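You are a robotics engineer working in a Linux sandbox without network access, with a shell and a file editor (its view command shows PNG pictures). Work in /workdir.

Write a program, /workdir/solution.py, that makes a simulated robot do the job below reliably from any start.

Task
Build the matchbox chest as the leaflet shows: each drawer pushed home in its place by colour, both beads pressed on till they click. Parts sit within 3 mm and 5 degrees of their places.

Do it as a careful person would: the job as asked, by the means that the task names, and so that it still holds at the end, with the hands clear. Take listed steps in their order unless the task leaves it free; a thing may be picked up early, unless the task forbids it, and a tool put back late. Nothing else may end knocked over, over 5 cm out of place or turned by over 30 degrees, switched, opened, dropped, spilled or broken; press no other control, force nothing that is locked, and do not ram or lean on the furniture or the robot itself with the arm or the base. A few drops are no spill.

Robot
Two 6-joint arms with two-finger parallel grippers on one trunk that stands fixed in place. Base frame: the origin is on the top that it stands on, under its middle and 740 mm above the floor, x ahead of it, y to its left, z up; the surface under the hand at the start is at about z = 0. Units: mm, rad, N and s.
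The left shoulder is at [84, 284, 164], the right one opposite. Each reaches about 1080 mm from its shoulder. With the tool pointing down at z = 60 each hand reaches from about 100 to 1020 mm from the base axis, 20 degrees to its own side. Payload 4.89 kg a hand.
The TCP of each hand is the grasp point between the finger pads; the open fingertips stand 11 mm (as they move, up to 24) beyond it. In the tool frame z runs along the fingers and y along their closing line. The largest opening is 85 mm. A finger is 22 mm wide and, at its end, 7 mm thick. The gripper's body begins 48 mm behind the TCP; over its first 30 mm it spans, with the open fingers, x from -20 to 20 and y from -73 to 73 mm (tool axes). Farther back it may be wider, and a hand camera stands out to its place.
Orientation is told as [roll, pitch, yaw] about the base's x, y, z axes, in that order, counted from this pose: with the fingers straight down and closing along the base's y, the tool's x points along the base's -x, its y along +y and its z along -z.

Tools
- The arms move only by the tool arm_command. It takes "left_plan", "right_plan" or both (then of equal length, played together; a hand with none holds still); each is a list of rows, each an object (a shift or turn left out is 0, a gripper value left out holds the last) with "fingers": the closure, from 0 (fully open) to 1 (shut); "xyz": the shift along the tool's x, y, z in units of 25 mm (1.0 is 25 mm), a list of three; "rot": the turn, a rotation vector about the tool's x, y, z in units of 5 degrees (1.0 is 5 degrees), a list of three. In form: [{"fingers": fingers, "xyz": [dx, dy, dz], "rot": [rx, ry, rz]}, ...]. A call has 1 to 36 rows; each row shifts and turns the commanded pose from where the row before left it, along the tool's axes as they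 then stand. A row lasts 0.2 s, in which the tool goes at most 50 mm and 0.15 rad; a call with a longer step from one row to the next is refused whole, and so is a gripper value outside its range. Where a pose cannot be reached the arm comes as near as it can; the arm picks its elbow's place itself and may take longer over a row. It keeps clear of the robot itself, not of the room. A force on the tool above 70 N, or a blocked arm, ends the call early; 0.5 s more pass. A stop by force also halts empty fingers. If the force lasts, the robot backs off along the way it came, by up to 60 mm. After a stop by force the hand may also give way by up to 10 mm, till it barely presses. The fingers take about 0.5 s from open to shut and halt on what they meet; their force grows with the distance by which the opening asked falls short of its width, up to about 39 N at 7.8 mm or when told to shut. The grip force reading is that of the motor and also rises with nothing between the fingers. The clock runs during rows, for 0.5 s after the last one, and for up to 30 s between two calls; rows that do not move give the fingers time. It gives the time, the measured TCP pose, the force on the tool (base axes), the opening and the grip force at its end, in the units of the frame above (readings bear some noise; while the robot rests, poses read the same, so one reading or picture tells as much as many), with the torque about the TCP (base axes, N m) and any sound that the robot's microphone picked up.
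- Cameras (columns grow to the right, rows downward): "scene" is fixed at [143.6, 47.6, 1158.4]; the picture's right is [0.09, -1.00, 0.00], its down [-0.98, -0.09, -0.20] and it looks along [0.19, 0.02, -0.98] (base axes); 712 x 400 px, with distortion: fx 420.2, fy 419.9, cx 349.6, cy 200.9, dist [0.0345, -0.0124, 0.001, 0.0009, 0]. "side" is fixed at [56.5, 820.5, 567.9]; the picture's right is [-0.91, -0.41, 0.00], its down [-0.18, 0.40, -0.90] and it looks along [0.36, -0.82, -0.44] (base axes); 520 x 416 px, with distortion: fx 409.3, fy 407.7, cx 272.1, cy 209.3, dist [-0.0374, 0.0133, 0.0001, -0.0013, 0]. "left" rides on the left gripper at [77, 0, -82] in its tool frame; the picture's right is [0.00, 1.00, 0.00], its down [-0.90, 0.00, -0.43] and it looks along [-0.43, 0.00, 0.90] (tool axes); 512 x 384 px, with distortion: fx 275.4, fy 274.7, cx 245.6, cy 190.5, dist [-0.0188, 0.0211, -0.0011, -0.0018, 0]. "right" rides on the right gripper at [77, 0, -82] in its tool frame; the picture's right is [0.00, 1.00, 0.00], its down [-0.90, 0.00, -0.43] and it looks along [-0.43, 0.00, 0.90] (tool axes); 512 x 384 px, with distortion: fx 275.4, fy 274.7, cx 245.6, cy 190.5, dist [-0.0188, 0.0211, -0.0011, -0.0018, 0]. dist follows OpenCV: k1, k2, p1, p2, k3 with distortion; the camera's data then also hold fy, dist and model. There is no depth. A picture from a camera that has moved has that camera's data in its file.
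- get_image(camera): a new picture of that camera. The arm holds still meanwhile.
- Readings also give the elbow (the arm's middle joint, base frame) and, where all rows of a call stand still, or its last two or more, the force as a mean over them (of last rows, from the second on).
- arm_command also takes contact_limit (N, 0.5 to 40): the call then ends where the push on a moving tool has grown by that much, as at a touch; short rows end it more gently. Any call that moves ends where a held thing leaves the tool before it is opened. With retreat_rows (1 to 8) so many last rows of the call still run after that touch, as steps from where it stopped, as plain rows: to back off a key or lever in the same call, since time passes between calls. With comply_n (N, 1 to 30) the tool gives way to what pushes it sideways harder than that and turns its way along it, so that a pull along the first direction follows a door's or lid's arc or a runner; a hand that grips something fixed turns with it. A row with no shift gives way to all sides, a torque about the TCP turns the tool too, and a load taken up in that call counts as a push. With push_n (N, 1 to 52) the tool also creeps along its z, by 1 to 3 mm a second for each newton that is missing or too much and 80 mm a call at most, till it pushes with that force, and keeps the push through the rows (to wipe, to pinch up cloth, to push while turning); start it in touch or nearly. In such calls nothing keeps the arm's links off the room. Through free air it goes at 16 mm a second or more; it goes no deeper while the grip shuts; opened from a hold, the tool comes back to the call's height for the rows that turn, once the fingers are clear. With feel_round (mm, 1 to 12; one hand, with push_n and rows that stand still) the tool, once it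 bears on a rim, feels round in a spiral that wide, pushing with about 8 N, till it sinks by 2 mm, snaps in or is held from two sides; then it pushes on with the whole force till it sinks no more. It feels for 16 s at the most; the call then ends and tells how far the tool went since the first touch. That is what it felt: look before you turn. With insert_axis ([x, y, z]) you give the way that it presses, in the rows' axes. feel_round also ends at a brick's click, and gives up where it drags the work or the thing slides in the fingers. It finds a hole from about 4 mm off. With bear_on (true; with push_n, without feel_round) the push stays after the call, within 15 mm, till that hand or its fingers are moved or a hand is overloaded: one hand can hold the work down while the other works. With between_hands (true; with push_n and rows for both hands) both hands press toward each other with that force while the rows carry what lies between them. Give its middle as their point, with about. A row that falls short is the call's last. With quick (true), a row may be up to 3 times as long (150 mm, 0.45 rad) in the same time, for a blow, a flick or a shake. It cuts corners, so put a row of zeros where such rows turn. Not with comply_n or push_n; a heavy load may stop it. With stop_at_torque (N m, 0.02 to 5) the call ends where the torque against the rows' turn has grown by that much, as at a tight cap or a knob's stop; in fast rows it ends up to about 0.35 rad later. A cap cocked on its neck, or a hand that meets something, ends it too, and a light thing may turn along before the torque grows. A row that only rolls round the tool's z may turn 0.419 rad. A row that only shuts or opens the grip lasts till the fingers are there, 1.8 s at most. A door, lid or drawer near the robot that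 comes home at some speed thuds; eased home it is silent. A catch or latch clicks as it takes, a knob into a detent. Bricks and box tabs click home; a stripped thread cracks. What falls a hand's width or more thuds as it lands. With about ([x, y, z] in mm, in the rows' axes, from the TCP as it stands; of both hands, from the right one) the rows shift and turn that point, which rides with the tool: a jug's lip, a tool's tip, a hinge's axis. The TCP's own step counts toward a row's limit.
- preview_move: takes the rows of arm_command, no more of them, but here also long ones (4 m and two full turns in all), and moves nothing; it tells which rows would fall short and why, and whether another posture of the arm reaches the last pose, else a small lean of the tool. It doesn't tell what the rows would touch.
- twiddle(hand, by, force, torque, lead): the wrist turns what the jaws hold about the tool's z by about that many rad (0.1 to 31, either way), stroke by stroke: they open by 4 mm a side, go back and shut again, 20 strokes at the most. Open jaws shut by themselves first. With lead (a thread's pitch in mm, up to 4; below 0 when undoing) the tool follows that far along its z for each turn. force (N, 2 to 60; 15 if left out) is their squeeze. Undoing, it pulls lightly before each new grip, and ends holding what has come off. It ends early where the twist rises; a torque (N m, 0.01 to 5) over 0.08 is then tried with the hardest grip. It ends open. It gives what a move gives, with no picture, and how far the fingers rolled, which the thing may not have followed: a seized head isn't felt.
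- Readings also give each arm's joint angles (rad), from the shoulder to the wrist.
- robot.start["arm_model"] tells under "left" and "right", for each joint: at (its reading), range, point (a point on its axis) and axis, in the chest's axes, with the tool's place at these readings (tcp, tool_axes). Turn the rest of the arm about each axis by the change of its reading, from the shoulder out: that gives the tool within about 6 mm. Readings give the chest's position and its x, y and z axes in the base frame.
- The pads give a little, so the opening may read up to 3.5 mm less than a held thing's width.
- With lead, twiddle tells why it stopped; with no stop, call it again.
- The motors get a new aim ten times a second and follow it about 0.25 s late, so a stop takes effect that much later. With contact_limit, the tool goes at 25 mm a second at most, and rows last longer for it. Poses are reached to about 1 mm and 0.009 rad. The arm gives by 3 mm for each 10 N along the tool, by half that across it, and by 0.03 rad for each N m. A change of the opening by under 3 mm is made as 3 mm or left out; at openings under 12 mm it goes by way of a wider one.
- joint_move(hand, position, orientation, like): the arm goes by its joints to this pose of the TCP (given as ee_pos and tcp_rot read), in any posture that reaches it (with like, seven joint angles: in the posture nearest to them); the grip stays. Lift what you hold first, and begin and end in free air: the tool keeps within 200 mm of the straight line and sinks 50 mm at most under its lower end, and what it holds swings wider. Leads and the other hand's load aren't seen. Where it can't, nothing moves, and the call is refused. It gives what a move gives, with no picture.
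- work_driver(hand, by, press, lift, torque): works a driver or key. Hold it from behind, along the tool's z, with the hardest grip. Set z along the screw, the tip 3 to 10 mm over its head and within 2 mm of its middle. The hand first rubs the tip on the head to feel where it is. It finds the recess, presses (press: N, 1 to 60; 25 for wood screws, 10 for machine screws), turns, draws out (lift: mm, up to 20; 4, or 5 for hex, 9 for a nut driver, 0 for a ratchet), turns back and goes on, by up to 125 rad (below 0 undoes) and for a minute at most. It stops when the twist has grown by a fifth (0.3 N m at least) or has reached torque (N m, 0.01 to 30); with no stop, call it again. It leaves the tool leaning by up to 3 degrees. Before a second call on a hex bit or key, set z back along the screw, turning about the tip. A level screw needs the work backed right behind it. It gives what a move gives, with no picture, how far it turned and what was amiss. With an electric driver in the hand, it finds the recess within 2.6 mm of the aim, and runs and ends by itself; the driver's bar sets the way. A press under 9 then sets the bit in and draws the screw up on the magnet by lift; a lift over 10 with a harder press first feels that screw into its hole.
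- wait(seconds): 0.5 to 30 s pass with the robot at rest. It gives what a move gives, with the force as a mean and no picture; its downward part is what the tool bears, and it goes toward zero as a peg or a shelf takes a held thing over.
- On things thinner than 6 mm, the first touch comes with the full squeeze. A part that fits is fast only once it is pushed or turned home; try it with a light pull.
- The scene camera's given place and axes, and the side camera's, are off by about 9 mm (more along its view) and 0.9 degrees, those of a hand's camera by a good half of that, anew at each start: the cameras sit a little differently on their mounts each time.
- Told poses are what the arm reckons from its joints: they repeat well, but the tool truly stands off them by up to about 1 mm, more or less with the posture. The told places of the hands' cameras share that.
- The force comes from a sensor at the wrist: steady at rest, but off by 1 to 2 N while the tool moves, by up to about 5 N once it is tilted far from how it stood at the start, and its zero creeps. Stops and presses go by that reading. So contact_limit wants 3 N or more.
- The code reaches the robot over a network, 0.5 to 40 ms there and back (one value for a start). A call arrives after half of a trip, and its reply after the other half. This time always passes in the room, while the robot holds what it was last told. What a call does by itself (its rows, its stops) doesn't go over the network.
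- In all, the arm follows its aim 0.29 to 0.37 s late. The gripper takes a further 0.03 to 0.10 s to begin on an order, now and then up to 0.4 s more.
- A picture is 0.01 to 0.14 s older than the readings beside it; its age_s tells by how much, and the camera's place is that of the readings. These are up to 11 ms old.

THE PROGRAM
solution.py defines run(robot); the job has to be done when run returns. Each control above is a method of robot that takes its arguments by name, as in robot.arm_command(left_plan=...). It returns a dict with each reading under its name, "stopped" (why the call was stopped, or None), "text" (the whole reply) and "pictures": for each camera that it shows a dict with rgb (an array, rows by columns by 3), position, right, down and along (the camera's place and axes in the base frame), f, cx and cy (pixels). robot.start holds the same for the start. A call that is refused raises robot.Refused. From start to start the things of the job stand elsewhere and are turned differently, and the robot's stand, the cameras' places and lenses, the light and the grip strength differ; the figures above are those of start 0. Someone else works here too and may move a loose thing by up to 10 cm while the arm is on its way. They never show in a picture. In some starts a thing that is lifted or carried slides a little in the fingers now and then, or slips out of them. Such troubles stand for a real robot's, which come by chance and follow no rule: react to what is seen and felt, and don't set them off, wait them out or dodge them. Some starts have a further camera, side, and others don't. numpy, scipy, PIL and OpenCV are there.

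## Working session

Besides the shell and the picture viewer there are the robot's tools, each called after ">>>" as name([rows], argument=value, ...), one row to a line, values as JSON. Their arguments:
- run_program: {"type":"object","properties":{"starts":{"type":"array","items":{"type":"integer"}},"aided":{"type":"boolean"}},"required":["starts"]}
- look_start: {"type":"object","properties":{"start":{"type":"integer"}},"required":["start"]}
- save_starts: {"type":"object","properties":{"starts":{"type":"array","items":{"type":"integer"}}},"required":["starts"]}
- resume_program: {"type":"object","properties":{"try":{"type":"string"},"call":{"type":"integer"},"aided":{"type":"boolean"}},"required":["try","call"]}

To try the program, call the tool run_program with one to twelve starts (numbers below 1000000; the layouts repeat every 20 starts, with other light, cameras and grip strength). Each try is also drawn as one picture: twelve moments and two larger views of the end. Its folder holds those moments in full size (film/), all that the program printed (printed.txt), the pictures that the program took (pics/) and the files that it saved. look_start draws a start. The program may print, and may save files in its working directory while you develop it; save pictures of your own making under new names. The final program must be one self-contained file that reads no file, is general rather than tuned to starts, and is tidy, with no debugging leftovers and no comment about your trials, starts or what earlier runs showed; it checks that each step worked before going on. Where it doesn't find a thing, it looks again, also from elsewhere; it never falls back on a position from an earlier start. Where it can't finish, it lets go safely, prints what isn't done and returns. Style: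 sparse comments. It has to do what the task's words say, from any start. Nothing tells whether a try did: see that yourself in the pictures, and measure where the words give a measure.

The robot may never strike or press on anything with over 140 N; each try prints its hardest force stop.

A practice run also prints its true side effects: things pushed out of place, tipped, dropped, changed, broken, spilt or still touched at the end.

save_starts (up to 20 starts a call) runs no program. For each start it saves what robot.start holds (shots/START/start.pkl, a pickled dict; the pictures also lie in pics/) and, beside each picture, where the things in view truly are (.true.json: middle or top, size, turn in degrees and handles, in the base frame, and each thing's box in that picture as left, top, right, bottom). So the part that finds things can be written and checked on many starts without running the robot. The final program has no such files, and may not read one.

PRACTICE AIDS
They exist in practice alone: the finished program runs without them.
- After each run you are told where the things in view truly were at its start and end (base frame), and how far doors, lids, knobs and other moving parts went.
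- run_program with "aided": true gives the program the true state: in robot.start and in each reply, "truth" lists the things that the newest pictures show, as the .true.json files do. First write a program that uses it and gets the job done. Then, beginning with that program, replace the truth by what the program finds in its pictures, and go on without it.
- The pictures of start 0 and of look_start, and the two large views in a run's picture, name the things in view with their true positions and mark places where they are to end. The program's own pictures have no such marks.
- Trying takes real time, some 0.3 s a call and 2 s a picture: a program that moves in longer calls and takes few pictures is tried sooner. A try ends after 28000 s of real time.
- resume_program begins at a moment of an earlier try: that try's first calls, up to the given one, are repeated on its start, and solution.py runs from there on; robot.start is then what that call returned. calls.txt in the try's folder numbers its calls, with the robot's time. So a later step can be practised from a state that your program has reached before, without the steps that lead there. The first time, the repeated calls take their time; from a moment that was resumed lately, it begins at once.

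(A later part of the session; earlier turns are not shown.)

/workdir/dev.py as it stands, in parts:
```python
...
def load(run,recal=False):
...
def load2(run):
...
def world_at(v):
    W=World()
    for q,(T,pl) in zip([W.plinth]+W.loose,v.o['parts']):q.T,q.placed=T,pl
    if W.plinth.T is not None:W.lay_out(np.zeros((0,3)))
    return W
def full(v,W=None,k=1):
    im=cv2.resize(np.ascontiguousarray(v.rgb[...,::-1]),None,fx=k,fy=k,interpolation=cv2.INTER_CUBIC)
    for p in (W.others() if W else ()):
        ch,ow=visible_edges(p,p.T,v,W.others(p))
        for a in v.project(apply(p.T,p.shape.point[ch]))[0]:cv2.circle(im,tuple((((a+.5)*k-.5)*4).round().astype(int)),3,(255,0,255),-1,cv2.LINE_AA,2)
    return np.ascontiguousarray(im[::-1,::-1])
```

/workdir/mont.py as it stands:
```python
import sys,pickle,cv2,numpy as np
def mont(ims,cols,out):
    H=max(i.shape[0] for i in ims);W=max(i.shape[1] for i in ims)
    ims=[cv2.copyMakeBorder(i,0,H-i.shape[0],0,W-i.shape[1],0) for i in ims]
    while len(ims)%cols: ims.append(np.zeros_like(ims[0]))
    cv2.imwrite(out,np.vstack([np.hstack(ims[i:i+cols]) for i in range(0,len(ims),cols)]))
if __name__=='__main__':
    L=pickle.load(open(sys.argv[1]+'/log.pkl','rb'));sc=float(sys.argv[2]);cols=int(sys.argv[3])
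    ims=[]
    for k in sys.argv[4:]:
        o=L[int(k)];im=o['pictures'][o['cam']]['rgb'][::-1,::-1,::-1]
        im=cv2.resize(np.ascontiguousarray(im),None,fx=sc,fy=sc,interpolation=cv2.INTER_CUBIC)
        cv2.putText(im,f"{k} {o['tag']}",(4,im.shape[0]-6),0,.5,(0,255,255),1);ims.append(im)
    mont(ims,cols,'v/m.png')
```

```bash
cd /workdir; sed -n 360,700p src/g_task.py
```

```text
        arm.move(arm.T @ shift(z=-50))
        return False

    def shove(self, part):
        """With the shut fingertips, lay flat a part that stands on edge, or push one into the open."""
        points = apply(part.T, part.shape.skin)
        low, high = points[:, 2].min(), points[:, 2].max()
        things = [thing for thing in self.world.others(part) + self.world.fixed + self.world.robot
                  if apply(thing.T, thing.shape.corners)[:, 2].max() > low + 4]

        def room(way):
            gaps = [min(solid.distance(apply(inv(thing.T), points + far * way)).min()
                        for thing in things for solid in thing.shape.solids) for far in (0, 12, 25, 45)]
            return gaps[-1] - 100 * (min(gaps) < min(0, gaps[0]) - 1)

        face = part.T[:3, 0 if part.shape is CREST else 2]
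        if part.shape is not BEAD and abs(face[2]) < 0.3 and part.T[2, 2] < 0.9:
            ways, height = np.outer((-1, 1), face * (1, 1, 0)), high - 10
        else:
            ways, height = sorted(RING, key=room, reverse=True), low + 3
        for arm, way in product(self.nearest(part.middle), [way for way in ways if room(way) > -20]):
            line = (*part.middle[:2], height) - np.outer(range(10, 120, 2), way)
            behind = next(point for point in line if norm((points - point)[:, :2], axis=1).min() > 18)
            self.use(arm).fingers(0)
            for lean, yaw in product((0, 20, -20), ALL_ROUND[::3]):
                tool = tool_pose(behind + abs(lean) / 5 * Z, yaw, lean) @ shift(z=-tip_length(0))
                if (arm.clearance(tool, 0) > 2.4
                        and all(arm.clearance(shift(*far * way) @ tool, 0, part) > 2.4 for far in (25, 50))
                        and arm.reaches(tool) and arm.go(shift(z=30) @ tool)):
                    if not arm.feel(-30 * Z, 4):
                        arm.feel(50 * way, 8)
                        arm.move(shift(*-5 * way) @ arm.T)
                    arm.move(shift(z=45) @ arm.T)
                    dbg('shoved', part, way.round(1), yaw, lean)  #DEV
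                    return self.recover([part])
        raise Trouble(f"the {part.name} is out of reach")

    def look_in_hand(self, arm):
        """See whether the part has slid down between the fingers or turned; False if it isn't made out there."""
        part, view = arm.held, arm.picture()
        closing = abs(arm.hold[1, :3]) > 0.7
        give = np.r_[np.where(closing, 0.3, 3), np.where(closing, 3, 0.2)]
        seen, best = part.T, fit(part, part.T, [view], (), (1, 1), (0.4, 0.4, 0.4, 0.1, 0.1, 0.1))[1]
        dbg('in hand nominal', part.name, round(best, 2))  #DEV
        for swivel, reach in ((0, 2), (0, 5), (0, 10), (12, 10), (-12, 10), (24, 10), (-24, 10)):
            guess = arm.T @ shift(z=10) @ turn("y", swivel) @ shift(z=-10) @ arm.hold
            T, share = fit(part, guess, [view], (), np.geomspace(reach, 1, 4), give)
            if share > best + 0.13 and (apply(T, part.shape.middle) - part.middle)[2] < 2.5:
                d = inv(part.T) @ T  #DEV
                dbg('in hand SLID', part.name, swivel, reach, (apply(d, part.shape.middle) - part.shape.middle).round(2), np.degrees(turn_between(np.eye(4), d)).round(2), round(share, 2))  #DEV
                seen, best = T, share
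        arm.carries_at(seen)
        return best > 0.75 * PLAIN[part.shape]

    def touch_rim(self, arm, seat, spin):
        """Feel how low a small part hangs in the fingers, by setting it on the rim beside its hole."""
        part = arm.held
        above = seat.short_of_home(seat.rim + 13) @ spin @ shift(*seat.fitting.beside)
        arm.move(above @ inv(arm.hold), contact_limit=7)
        if arm.feel(-17 * Z, 3):
            sunk = (part.T - seat.short_of_home(seat.rim))[2, 3]
            dbg('rim', part.name, round(sunk, 2), arm.force)  #DEV
            if abs(sunk) > 1.5:
                arm.carries_at(shift(z=-sunk) @ part.T)
        arm.move(shift(z=9) @ arm.T)

    def withdraw(self, arm):
        arm.let_go(min(85, arm.opening + 10))
        arm.move(arm.T @ shift(z=-45))

    def put_down(self, arm, spot):
        arm.travel(shift(z=22) @ spot @ inv(arm.hold))
        if FITTINGS[arm.held.shape].beside is None:
            self.look_in_hand(arm)
            arm.move(shift(z=15) @ spot @ inv(arm.hold), contact_limit=7)
        arm.feel((spot[2, 3] - arm.held.T[2, 3] - 2.5) * Z, 4)
        self.withdraw(arm)

    def set_aside(self, arm):
        """Put down what the hand holds, upright if it can be."""
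        part = arm.held
        for spot in (spot for tipped in part.shape.lies for spot in self.spots(arm, part, tipped)):
            tool = shift(z=2) @ spot @ inv(arm.hold)
            if self.can_put_down(arm, part, tool, arm.width) and arm.reaches(tool) and arm.go(shift(z=20) @ tool):
                return self.put_down(arm, spot)
        arm.unload()

    def hand_over(self, giver):
        """Pass a crest that was lifted lying flat to the other hand, which takes it by its faces."""
        part, taker = giver.held, self.partner(giver)
        up, ahead = (np.array([0, -giver.sign, z]) / np.sqrt(2) for z in (1, -1))
        ahead *= np.sign(giver.hold[2, 0])
        offered = pose(R=np.c_[ahead, np.cross(up, ahead), up]) @ inv(giver.hold)
        choices = [grip for grip in GRIPS[CREST] if grip.tool[2, 2] < -0.99]
        taker.fingers(25)
        for place in HANDOVERS:
            if abs(giver.wind(place @ offered)) < 168 and giver.go(place @ offered):
                grip = min(choices, key=lambda grip: abs(taker.wind(part.T @ grip.tool)))
                tool = part.T @ grip.tool
                if taker.go(tool @ shift(z=-50)):
                    break
        else:
            raise Trouble(f"the hands can't meet to pass the {part.name}")
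        taker.move(tool, contact_limit=5)
        if not taker.grab(part, inv(grip.tool), grip.width):
            self.withdraw(taker)
            taker.park()
            raise Trouble(f"the other hand didn't get hold of the {part.name}")
        self.arm = taker
        self.withdraw(giver)
        giver.park()

    def insert(self, arm, part, seat, spin):
        """Bring the held part to its seat and slide it in as far as the fingers allow."""
        fitting, entry, home = seat.fitting, seat.entry, seat.home @ spin
        way, across = seat.home[:3, :3] @ fitting.way, np.cross(fitting.way, Y)
        arm.travel(shift(*-way * (entry + 14)) @ home @ inv(arm.hold))
        for nudge in NUDGES:
            if nudge == (0, 0):
                if fitting.beside is not None:
                    self.touch_rim(arm, seat, spin)
                elif not self.look_in_hand(arm):
                    raise Trouble(f"the {part.name} doesn't sit in the fingers as it should")
            short = self.release(arm, part, seat, spin @ inv(arm.hold), arm.width)
            short = fitting.releases[-1] if short is None else short
            aside = np.multiply(nudge, fitting.steps) @ (across, Y) + 1.5 * Z * (part.shape is DRAWER)
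            arm.settle(shift(*aside - way * entry) @ home @ inv(arm.hold), way)
            if part.shape is DRAWER:
                idle = arm.idle_force()
                if not arm.push(way * 8, idle):
                    arm.feel(way * (entry - short - 8), 4)
            else:
                arm.feel(way * (entry - short + 1.5), 7)
            left = (home - part.T)[:3, 3] @ way
            dbg('insert', part.name, nudge, 'left', round(left, 2), 'short', short, (part.T - home)[:3, 3].round(2), arm.force)  #DEV
            if left < min(short + fitting.slack, seat.rim - 2.5):
                return True
            arm.move(shift(*-way * (entry + 4 - left)) @ arm.T)
        return False

    def press(self, arm, seat, part, forces):
        """Press a part down with the shut fingertips; tells whether it clicked."""
        top = (-12, 0, 9) if part.shape is TOP else part.shape.corners[:, 2].max() * Z
        pressed = tool_pose(apply(seat.home, top) + tip_length(0) * Z, 0)
        high = (part.T - seat.home)[2, 3] + 25
        arm.travel(shift(z=high) @ pressed)
        arm.fingers(0)
        arm.feel(-(high + 3) * Z, 6)
        dbg('touch', (arm.T - pressed)[2, 3], arm.force)  #DEV
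        clicked, entered = False, (arm.T - pressed)[2, 3] < seat.rim - 3
        for force in forces if entered else ():
            heard = arm.command([{}] * 6, push_n=force)["text"]
            dbg('press', force, (arm.T - pressed)[2, 3], arm.force)  #DEV
            clicked = "snap" in heard or "click" in heard
            if clicked:
                break
        arm.move(shift(z=35) @ arm.T)
        return clicked

    def push_drawer(self, arm, seat, part):
        """Push the knob with the shut fingers, bit by bit; tells whether the drawer came to bear."""
        way = seat.home[:3, 0]
        pushing = seat.home @ tool_pose((-37.3, 0, 10), 0, 10) @ shift(11, 0, 5 - tip_length(0))
        out = (seat.home - part.T)[:3, 3] @ way
        arm.travel(shift(*-way * (out + 18) + 30 * Z) @ pushing)
        arm.fingers(0)
        arm.move(shift(*-way * (out + 8)) @ pushing, contact_limit=7)
        idle = arm.idle_force()
        stops = (*range(int(out) // 10 * 10, 0, -10), 3, 1, 0, -1, -2, -3)
        bears = any(arm.push(way * ((pushing - arm.aim)[:3, 3] @ way - stop), idle) for stop in stops)
        dbg('pushed', (arm.T - pushing)[:3, 3].round(2), arm.force, bears)  #DEV
        arm.feel(-way * 15, 10)
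        return bears

    def check(self, arm, seat, part, lean=0):
        """Look how far the part is from home; None if it isn't in the seat."""
        seat.part, part.placed, part.T = part, True, seat.home
        views = self.inspect(arm, seat, tool_pose((0, 0, 0), *np.add(seat.fitting.view, (0, lean))))
        self.refit(views, seat, level=False)
        seen = self.sighting(seat, part, views)
        short = seat.shortfall(seen)
        if short is None:
            seat.vacate(None if part.shape is DRAWER else seen)
        else:
            part.T = seat.short_of_home(short)
        return short

    def finish(self, arm, seat):
        """Drive the part in the seat home and look that it is."""
        part = seat.part
        for attempt in range(6):
            felt = True
            if part.shape is DRAWER:
                felt = self.push_drawer(arm, seat, part)
            elif part.shape is BEAD:
                felt = self.press(arm, seat, part, (25, 38, 50))
            elif attempt:
                self.press(arm, seat, part, (6 + 3 * attempt,))
            short = self.check(arm, seat, part)
            if part.shape is DRAWER and seat.part and short > NEARLY_HOME and not felt:
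                seat.vacate()
            if not seat.part:
                arm.lost = (part, seat.home[:3, 3]) if part.T is None else None
                raise Trouble(f"the {part.name} is not in its seat")
            if short < (HOME if attempt < 3 else NEARLY_HOME) and (felt or attempt):
                seat.done = True
                return
        raise Trouble(f"the {part.name} doesn't go home")

    def retrieve(self, arm, seat):
        """Find the part that got away; it may have fallen into its seat."""
        (part, near), arm.lost = arm.lost, None
        part.tumbled = True
        arm.move(arm.T @ shift(z=-30))
        if part in seat.pool and norm((near - seat.home[:3, 3])[:2]) < 110:
            self.check(arm, seat, part, lean=10)
        if part.T is None:
            self.search(part, near)
        dbg('found again', part)  #DEV

    def install(self, part, seat):
        """One go at putting the part in the seat; with no seat, at moving it out of the way."""
        part.tries += 1
        if part.T is None and not self.search(part):
            raise Trouble(f"a {part.name} is not to be seen")
        if not self.examine(self.nearest(part.middle)[0], part):
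            return
        plan = len(part.misses) < 3 and next(self.plans(part, seat), None)
        if not plan:
            part.misses = []
            return self.shove(part)
        arm, take, spin, spot = plan
        if spot is not None:
            dbg('staging', part.name, arm.side, tool_angles(take.start @ take.grip.tool).round(), tool_angles(spot @ take.grip.tool).round(), spot[:3, 3].round(), spot[2, 2].round(1))  #DEV
            if self.pick(arm, part, take):
                self.hand_over(arm) if part.shape is CREST and spot[2, 2] < 0.5 else self.put_down(arm, spot)
            return
        tool = seat.home @ spin @ take.grip.tool
        dbg('plan', arm.side, 'cost', round(take.grip.cost, 1), take.opening, tool_angles(take.start @ take.grip.tool).round(), tool_angles(tool).round())  #DEV
        last = self.inspected
        fresh = last and last[0] is arm and gap(last[1], tool)[1] < 25 and gap(last[2].home, seat.home)[0] < 60
        self.refit(last[3] if fresh else self.inspect(arm, seat, tool), seat)
        if not self.pick(arm, part, take):
            return
        self.inspected = None
        if not self.insert(arm, part, seat, spin):
            raise Trouble(f"the {part.name} doesn't go in")
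        self.withdraw(arm)
        seat.part, part.placed = part, True

    def effort(self, part):
        take = part.T is not None and next(self.takes(self.nearest(part.middle)[0], part), None)
        return 10 * part.tries + (take.grip.cost if take else 30)

    def step(self, seat):
        """Do the next thing that the seat needs."""
        if self.arm.held:
            self.set_aside(self.arm)
        elif self.arm.lost:
            self.retrieve(self.arm, seat)
        elif seat.part:
            self.finish(self.arm, seat)
        else:
            blockers = self.blockers(seat)
            part = min(blockers or [part for part in seat.pool if not part.placed], key=self.effort)
            self.install(part, seat if part in seat.pool and len(blockers) < 2 else None)

    def fill(self, seat):
        troubles = Counter()
        for _ in range(24):
            if seat.done or not self.arm.held and max(troubles.values(), default=0) > 3:
                break
            try:
                self.step(seat)
            except (Trouble, self.robot.Refused) as trouble:
                dbg('TROUBLE', trouble)  #DEV
                if not troubles[str(trouble)]:
                    print(f"{seat.name}: {trouble}")
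                troubles[str(trouble)] += 1

    def review(self):
        """Look the whole chest over for what has come loose."""
        middle = self.seats[-3]
        views = self.inspect(self.right, middle, tool_pose((0, 0, 0), 0, 30))
        self.refit(views, middle, level=False)
        for seat in self.seats[4:]:
            if seat.done:
                short = seat.shortfall(self.sighting(seat, seat.part, views))
                if short is None or short > HOME:
                    short = self.check(self.right, seat, seat.part)
                seat.done = short is not None and short < HOME

    def build(self):
        self.survey()
        for seat in self.seats:
            if checkpoint(self, seat): continue  #DEV
            self.fill(seat)
            if not seat.done and seat in self.seats[:4]:
                return
        for _ in range(3):
            dbg('===== review')  #DEV
            self.review()
            undone = [seat for seat in self.seats if not seat.done]
            for seat in undone:
                self.fill(seat)
            if not any(seat.done for seat in undone):
                break

    def leave(self):
        """Put down what is still held, and take the hands away."""
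        for arm in self.arms:
            with suppress(Trouble, self.robot.Refused):
                if arm.held:
                    self.set_aside(arm)
            for action in (arm.unload, arm.park):
                with suppress(Trouble, self.robot.Refused):
                    action()


def run(robot):
    builder = Builder(robot)
    try:
        builder.build()
    except (Trouble, robot.Refused) as trouble:
        print(trouble)
    builder.leave()
    missing = [seat.name for seat in builder.seats if not seat.done]
    print(f"Not done: {', '.join(missing)}." if missing else "The chest is built.")
```

```bash
cd /workdir; cat src/e_arm.py; cat t33.py; cat dev.py
```

```text
# ---------------------------------------------------------------- moving

FLOORS = (60, 90, 120, 140, 165)  # heights at which a hand may travel


class Trouble(Exception):
    """A step did not go as planned."""


class Arm:
    def __init__(self, robot, side, world):
        self.robot, self.side, self.world = robot, side, world
        self.sign = 1 if side == "left" else -1
        self.camera = Camera()
        self.home = tool_pose((330, 500 * self.sign, 270), 0)
        self.held = self.hold = self.gripped = self.width = self.lost = None
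        self.read(robot.start)
        self.aim = self.T  # the commanded pose, from which the rows count
        self.asked_from, self.unreached = self.T, []

    def read(self, reply):
        turned = Rotation.from_euler("xyz", reply[f"{self.side}_tcp_rot"]).as_matrix()
        self.T = pose(reply[f"{self.side}_ee_pos"], turned @ DOWN)
        self.opening = reply[f"{self.side}_opening"]
        self.force = np.array(reply[f"{self.side}_ft_force"])
        if self.held:
            self.held.T = self.T @ self.hold

    def command(self, rows, **options):
        before, reply = self.T, self.robot.arm_command(**{f"{self.side}_plan": rows}, **options)
        self.read(reply)
        for row in rows:
            turned = Rotation.from_rotvec(np.multiply(row.get("rot", 0 * Z), 5), degrees=True)
            self.aim = self.aim @ pose(np.multiply(row.get("xyz", 0 * Z), 25), turned.as_matrix())
        if reply["stopped"] or not alike(self.aim, self.T, 1.5, 1):
            self.aim = self.T
        else:
            shifted, turned = 0.3 * (np.array(gap(before, self.T)) > 2)
            error = Rotation.from_rotvec(turned * turn_between(self.aim, self.T))
            self.aim = self.aim @ pose(shifted * (inv(self.aim) @ self.T)[:3, 3], error.as_matrix())
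        if self.held and self.opening < self.gripped - min(3.0, self.gripped / 2):
            part = self.held
            dbg('DROP', part, self.opening)  #DEV
            self.held, self.lost, part.T = None, (part, part.middle), None
            raise Trouble(f"the {part.name} slipped out of the fingers")
        return reply

    def fingers(self, opening):
        if abs(opening - self.opening) > 2:
            self.command([{"fingers": float(np.clip(1 - opening / 85, 0, 1))}])

    def grab(self, part, hold, width):
        """Shut on the part; tells whether something of its width is held."""
        self.fingers(width - 9)
        self.command([{}, {}])
        dbg('grab', part.name, width, self.opening)  #DEV
        if abs(self.opening - width) > min(4.5, width - 1):
            return False
        self.held, self.hold, self.gripped, self.width = part, hold, min(self.opening, width - 1), width
        return True

    def let_go(self, opening):
        self.held = None
        self.fingers(opening)

    def carries_at(self, T):
        self.hold, self.held.T = inv(self.T) @ T, T

    def picture(self):
        picture = self.robot.get_image(camera=self.side)["pictures"][self.side]
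        return View(picture, self.camera, self.T, self.width + 2 if self.held else self.opening)

    def azimuth(self, T):
        wrist = (T[:3, 3] - 242 * T[:3, 2])[:2] - BASES[self.side]
        return np.degrees(np.arctan2(wrist[1], wrist[0]) + self.sign * np.arcsin(min(1, 127 / norm(wrist))))

    def wind(self, T):
        """How far the last joint is turned at this pose."""
        x, y, _ = turn("z", self.azimuth(T))[:3, 1] @ T[:3, :3]
        return np.degrees(np.arctan2(-x, y))

    def stop(self, T):
        """Position and angles of a pose, its yaw within the range of the wrist."""
        angles, yaw = tool_angles(T), self.azimuth(T) + self.wind(T)
        angles[0] = yaw + wrap(angles[0] - yaw)
        return np.r_[T[:3, 3], angles]

    def roundabout(self, start, end):
        """Stops that have the hand do its turning away from the robot's own body."""
        stops = [np.r_[370, np.clip((start[1] + end[1]) / 2, -300, 300), stop[2:]] for stop in (start, end)]
        for stop in stops:
            azimuth = self.azimuth(tool_pose(stop[:3], *stop[3:]))
            stop[3] = np.clip(stop[3], azimuth - 150, azimuth + 150)
        return [start, *stops, end]

    def skin(self, opening=None):
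        """Points on the hand and on what it holds; given an opening, on the empty hand."""
        points = hand_skin(round(self.opening if opening is None else opening))
        return np.vstack([points, apply(self.hold, self.held.shape.skin)]) if self.held and opening is None else points

    def clearance(self, T, opening=None, without=None):
        """How far the hand, its wrist and what it holds would be from everything else at this pose."""
        things = [thing for thing in self.world.others(self.held) if thing is not without] + self.world.fixed
        elbow_axis = turn("z", self.azimuth(T))[:3, 1]
        back = np.cross(elbow_axis, T[:3, 2])
        joint = T[:3, 3] - 242 * T[:3, 2] + 100 * back / max(norm(back), 0.1)
        wrist = joint + np.outer([0, 55, 110, 165], self.sign * elbow_axis)
        return min(self.world.clearance(apply(T, self.skin(opening)), things + self.world.robot),
                   self.world.clearance(wrist, things, 115) - 84)

    def path(self, stops, step=40.0, angle=8.3):
        poses = []
        for a, b in zip(stops, stops[1:]):
            n = int(max(norm((b - a)[:3]) / step, abs(b - a)[3:].sum() / angle)) + 1
            poses += [tool_pose(s[:3], *s[3:]) for s in np.linspace(a, b, n + 1)[1:]]
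        return poses

    def rows(self, poses):
        return [{"xyz": ((inv(A) @ B)[:3, 3] / 25).tolist(), "rot": (turn_between(A, B) / np.radians(5)).tolist()}
                for A, B in zip([self.aim] + poses, poses)]

    def in_reach(self, stops):
        stops, coarse = [self.stop(self.aim), *stops], 1.0
        while len(self.path(stops, 60 * coarse, 20 * coarse)) > 36:
            coarse *= 1.3
        rows = self.rows(self.path(stops, 60 * coarse, 20 * coarse))
        try:
            text = self.robot.preview_move(**{f"{self.side}_plan": rows})["text"]
        except self.robot.Refused:
            return False
        if "short" in text: dbg('reach', self.side, stops[-1].round(), text[text.find('(row'):][:70])  #DEV
        return "short" not in text

    def reaches(self, *tools):
        """Can the arm, from where it is, come down to each of these poses in turn?"""
        if gap(self.asked_from, self.T)[0] > 2:
            self.asked_from, self.unreached = self.T, []
        if any(alike(tool, T, 15, 8) for tool, T in product(tools, self.unreached)):
            return False
        stops = [self.stop(shift(z=max(0, 200 - self.T[2, 3])) @ self.T)]
        for tool in tools:
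            hover = tool @ shift(z=-45)
            high = self.stop(shift(z=max(0, 150 - hover[2, 3])) @ hover)
            stops += [*self.roundabout(stops[-1], high)[1:], self.stop(hover), self.stop(tool @ shift(z=3))]
            if not self.in_reach(stops):
                self.unreached.append(tool)
                return False
            stops += [self.stop(hover), high]
        return True

    def follow(self, stops, **options):
        rows = self.rows(self.path([self.stop(self.aim), *stops])) + [{}, {}]
        for first in range(0, len(rows), 36):
            reply = self.command(rows[first:first + 36], **options)
            if reply["stopped"]:
                raise Trouble(f"the {self.side} arm was {reply['stopped']}")

    def courses(self, start, end, hang):
        """Courses from stop to stop, each at rising heights; what is held stays low for as long as it can."""
        def over(floor, *stops):
            return [(x, y, max(z, floor + hang), *angles) for x, y, z, *angles in stops]

        if self.held:
            yield [over(FLOORS[0], start, end)]
            for back in (15, 110):
                near = (end[0] - back, end[1] + np.clip(start[1] - end[1], -160, 160), 0, *end[3:])
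                yield [over(FLOORS[0], start, near) + over(floor, near, end) for floor in FLOORS]
        around = self.roundabout(start, end)
        upright = [start, *((*stop[:4], 0, 0) for stop in around[1:3]), end]
        for stops in ((start, end), around, upright):
            yield [over(floor, *stops) for floor in FLOORS]
            yield [over(200, *stops)]

    def routes(self, goal):
        """Ways to the goal that keep clear of all that is known."""
        start, end = self.stop(self.T), self.stop(goal)
        ends = [(T, self.clearance(T) - 1.5) for T in (self.T, goal)]
        if ends[1][1] < -1:
            return

        @lru_cache(None)
        def clear(*leg):
            return all(self.clearance(T) > min(10, *(margin + 0.1 * norm((T - E)[:2, 3]) for E, margin in ends))
                       for T in self.path(np.array(leg), 15, 7))

        hang = max(-(self.skin() @ T[2, :3]).min() for T in (self.T, goal))
        for winding in [0] if abs(end - start)[3] < 120 else [0, -360 * np.sign(end - start)[3]]:
            wound = end + (0, 0, 0, winding, 0, 0)
            for course in self.courses(start, wound, hang):
                ways = ([tuple(start), *stops, tuple(wound)] for stops in course)
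                yield from islice((np.array(way[1:]) for way in ways if all(map(clear, way, way[1:]))), 1)

    def go(self, goal):
        """Travel to the goal; False, with nothing moved, where there is no way."""
        for stops in self.routes(goal):
            if self.in_reach(stops):
                self.follow(stops)
                return True
        return False

    def travel(self, goal):
        if not self.go(goal):
            raise Trouble(f"the {self.side} arm finds no way to {goal[:3, 3].round()}")

    def move(self, goal, **options):
        """A short way in a straight line."""
        start, end = self.stop(self.aim), self.stop(goal)
        end[3] = start[3] + wrap(end[3] - start[3])
        self.follow([end], **options)

    def settle(self, goal, way):
        """Come to the goal along the way, once more if the hand stands off that line."""
        for _ in range(4):
            self.move(shift(*-4 * way) @ goal, contact_limit=7)
            self.move(goal, contact_limit=7)
            if norm(np.cross((self.T - goal)[:3, 3], way)) < 0.6 and gap(self.T, goal)[1] < 0.55:
                break
        dbg('settle', _, (self.T - goal)[:3, 3].round(1), round(gap(self.T, goal)[1], 2))  #DEV

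    def feel(self, way, limit):
        """Shift by way, till the push has grown by limit; tells whether it did."""
        n = int(norm(way) / 4) + 1
        reply = self.command([{"xyz": (way @ self.aim[:3, :3] / n / 25).tolist()}] * n + [{}, {}], contact_limit=limit)
        return bool(reply["stopped"])

    def push(self, way, idle):
        """Shift by way; tells whether the hand then bears against something, however light."""
        if self.feel(way, 4):
            return True
        self.command([{}] * 4)
        dbg('push', way.round(1), (self.force - idle).round(1))  #DEV
        return (idle - self.force) @ way > 0.9 * norm(way)

    def idle_force(self):
        self.command([{}] * 4)
        return self.force

    def unload(self):
        """Lower what is held till it bears on something, and let go."""
        if self.held:
            any(self.feel(-100 * Z, 5) for _ in range(4))
            self.let_go(85)
            self.move(self.T @ shift(z=-50))

    def park(self):
        if gap(self.T, self.home)[0] > 20 and not self.go(self.home):
            self.move(shift(z=max(0, 260 - self.T[2, 3])) @ self.T)
            self.read(self.robot.joint_move(hand=self.side, position=self.home[:3, 3].tolist(), orientation=[0, 0, 0],
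                                            like=list(self.robot.start[f"{self.side}_joint angles"])))
            self.aim = self.T
from dev import *
V,c=load2('023_start28');v=V[93];W=world_at(v)
W.leaflet=pickle.load(open("runs/023_start28/checks.pkl","rb"))[5]["leaflet"]
class R:
    start=dict(right_tcp_rot=[0,0,0],right_ee_pos=[300,-300,200],right_opening=15.5,right_ft_force=[0,0,0])
a=Arm(R,'right',W);T=shift(z=35)@v.tool@shift(z=45);a.T=a.aim=T
b=min(W.beads,key=lambda p:norm(p.middle-T[:3,3]));b.T=shift(z=35)@b.T;a.held=b;a.hold=inv(T)@b.T
goal=tool_pose((374,100,60),0,-45);print(W.leaflet)
print(a.stop(T).round(),a.stop(goal).round(),a.clearance(T),a.clearance(goal),a.wind(T))
for r in a.routes(goal):print(r.round().tolist())
for z in(0,20,40,80,120,160):print(z,round(a.clearance(shift(z=z)@T),1),round(a.clearance(T@shift(z=-z)),1))
print('----')
B_=Builder.__new__(Builder);B_.world=W;R.start.update({k.replace('right','left'):x for k,x in R.start.items()});B_.left,B_.right=B_.arms=[Arm(R,'left',W),a]
print(b.T.round(2))
for tipped in BEAD.lies:
    sp=B_.spots(a,b,tipped)
    print(len(sp),sp[0][:3,3].round(),[(round((s@inv(a.hold))[2,2],2),round((s@inv(a.hold))[2,1],2)) for s in sp[:1]],sum(B_.can_put_down(a,b,s@inv(a.hold),16) for s in sp))
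import pickle,glob,os,sys,time
exec(''.join(open(f'/workdir/src/{n}.py').read() for n in ('a_geo','b_parts','c_vision','d_world','e_arm','f_grips','g_task')))
def dbg(*a):pass
from mont import mont
SH={'storey':(STOREY,'wood'),'top':(TOP,'brown'),'crest':(CREST,'warm'),'bead':(BEAD,'yellow'),'drawer':(DRAWER,None),'plinth':(PLINTH,'brown')}
def load(run,recal=False):
    L=pickle.load(open(run+'/log.pkl','rb'));cams={n:Camera() for n in('left','right')};V=[]
    for o in L:
        v=View(o['pictures'][o['cam']],cams[o['cam']],o['T'],o['opening']);v.tag=o['tag'];v.side=o['cam'];v.thing=o.get('thing');V.append(v)
    f=run+'/cal2.pkl'
    if recal or not os.path.exists(f):
        out={}
        for n,c in cams.items():
            pts=calibrate(c,[v for v in V if v.side==n and v.tag=='cal']);out[n]=(c.correction,c.cast,pts)
        pickle.dump(out,open(f,'wb'))
    out=pickle.load(open(f,'rb'))
    for n,c in cams.items():c.correction,c.cast,c.cloud=out[n]
    return V,cams
def truth_part(t,V):
    k=t['name'].split()[-1];sh,col=SH[k];c=(sh.corners.min(0)+sh.corners.max(0))/2
    T=shift(*t['centre'])@turn('z',t['yaw']+90)@shift(*-c)
    p=Part(k,sh,col);p.T=T;p.tilt=t['tilt']
    if col is None:
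        sc={c:sum(float(sample(v.signal(c),v.project(p.middle[None,None])[0])[0,0]) for v in V) for c in('red','green','blue')};p.colour=max(sc,key=sc.get)
    return p
def draw(p,T,v,others=(),k=3,pad=14,size=None,reach=1):
    ch,ow=visible_edges(p,T,v,others);px=v.project(apply(T,p.shape.corners))[0]
    lo=np.maximum(px.min(0)-pad,0).astype(int);hi=np.minimum(px.max(0)+pad,[511,383]).astype(int)
    if size:k=size/max(hi-lo)
    im=cv2.resize(np.ascontiguousarray(v.rgb[lo[1]:hi[1],lo[0]:hi[0],::-1]),None,fx=k,fy=k,interpolation=cv2.INTER_CUBIC)
    if len(ch):
        off,con,g=measure_edges(p,T,v,ch,ow,reach);q=v.project(apply(T,p.shape.point[ch]))[0]
        for a,o,c in zip(q,off,con):
            cv2.circle(im,tuple((((a-lo+.5)*k-.5)*4).round().astype(int)),5,(255,0,255) if c<.15 else (0,255,0) if abs(o)<.7 else (0,0,255),-1,cv2.LINE_AA,2)
    return np.ascontiguousarray(im[::-1,::-1])
RUNS=sorted(glob.glob('/workdir/runs/00[89]*'))
def rect(v,T,o,ex,ey,ru,rv,k=6,grid=10,gain=1):
    u,w=np.meshgrid(np.arange(ru[0],ru[1],1/k),np.arange(rv[0],rv[1],1/k))
    P=apply(T,np.array(o,float)+u[...,None]*np.array(ex,float)+w[...,None]*np.array(ey,float))
    im=cv2.remap(v.rgb[...,::-1].copy(),v.project(P)[0].astype(np.float32),None,cv2.INTER_CUBIC)
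    im=np.clip(im*float(gain),0,255).astype(np.uint8)
    for a in range(int(np.ceil(ru[0]/grid))*grid,int(ru[1]),grid):
        x=int(round((a-ru[0])*k));cv2.putText(im,str(a),(x-8,10),0,.35,(255,255,0),1)
        for b in range(int(np.ceil(rv[0]/grid))*grid,int(rv[1]),grid):
            cv2.drawMarker(im,(x,int(round((b-rv[0])*k))),(255,255,0),cv2.MARKER_CROSS,4,1)
    for b in range(int(np.ceil(rv[0]/grid))*grid,int(rv[1]),grid):cv2.putText(im,str(b),(0,int((b-rv[0])*k)+3),0,.35,(255,255,0),1)
    return im
def load2(run):
    run=sorted(glob.glob(f'/workdir/runs/{run}*'))[0] if not run.startswith('/') else run
    D=pickle.load(open(run+'/log.pkl','rb'));cams={}
    for n,(c,k) in D['cams'].items():cams[n]=Camera();cams[n].correction,cams[n].cast=c,k
    V=[]
    for o in D['log']:
        p=dict(o['pic']);p['rgb']=cv2.imdecode(p['rgb'],1)
        v=View(p,cams[o['cam']],o['T'],o['opening']);v.o=o;v.side=o['cam'];V.append(v)
    return V,cams
def world_at(v):
    W=World()
    for q,(T,pl) in zip([W.plinth]+W.loose,v.o['parts']):q.T,q.placed=T,pl
    if W.plinth.T is not None:W.lay_out(np.zeros((0,3)))
    return W
def full(v,W=None,k=1):
    im=cv2.resize(np.ascontiguousarray(v.rgb[...,::-1]),None,fx=k,fy=k,interpolation=cv2.INTER_CUBIC)
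    for p in (W.others() if W else ()):
        ch,ow=visible_edges(p,p.T,v,W.others(p))
        for a in v.project(apply(p.T,p.shape.point[ch]))[0]:cv2.circle(im,tuple((((a+.5)*k-.5)*4).round().astype(int)),3,(255,0,255),-1,cv2.LINE_AA,2)
    return np.ascontiguousarray(im[::-1,::-1])
```

```bash
cd /workdir; cat > t35.py <<'E'
from dev import *
V,c=load2('024_start43');print(len(V))
ims=[]
for i in (88,89,90,91,92,93):
    v=V[i];ims.append(full(v,world_at(v)))
cv2.imwrite('v/t35.png',np.vstack([np.hstack(ims[:3]),np.hstack(ims[3:])]))
W=world_at(V[93]);ch=pickle.load(open(glob.glob("runs/024_start43*")[0]+"/checks.pkl","rb"));print(ch[4]['leaflet'] if len(ch)>4 else ch)
print(W.board.round(1))
for b in W.beads:print(b.T.round(2) if b.T is not None else None,b.middle if b.T is not None else None)
E
OMP_NUM_THREADS=1 python3 t35.py; ls runs/024_start43*/ runs/024_start43*/film
```

```text
170
[ 8.64852229e-01  1.18786773e-03 -5.02025110e-01 -4.65905557e+02]
[[   1.     0.     0.   389.1]
 [  -0.     1.     0.  -119.5]
 [   0.     0.     1.    12. ]
 [   0.     0.     0.     1. ]]
[[ 1.0000e+00  0.0000e+00  0.0000e+00  5.3158e+02]
 [ 0.0000e+00  1.0000e+00  0.0000e+00 -3.2606e+02]
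 [ 0.0000e+00  0.0000e+00  1.0000e+00 -1.3000e-01]
 [ 0.0000e+00  0.0000e+00  0.0000e+00  1.0000e+00]] [ 531.57834097 -326.06279097    7.86569097]
[[  1.     0.     0.   389.14]
 [ -0.     1.     0.   -62.02]
 [  0.     0.     1.   114.79]
 [  0.     0.     0.     1.  ]] [389.1444042  -62.02084905 122.79370784]
runs/024_start43/:
calls.txt
checks.pkl
dbg.txt
film
film.png
log.pkl
pics
printed.txt
solution.py

runs/024_start43/film:
00_0s.png
01_38s.png
02_89s.png
03_135s.png
04_207s.png
05_294s.png
06_468s.png
07_647s.png
08_806s.png
09_943s.png
10_1163s.png
11_1344s.png
```

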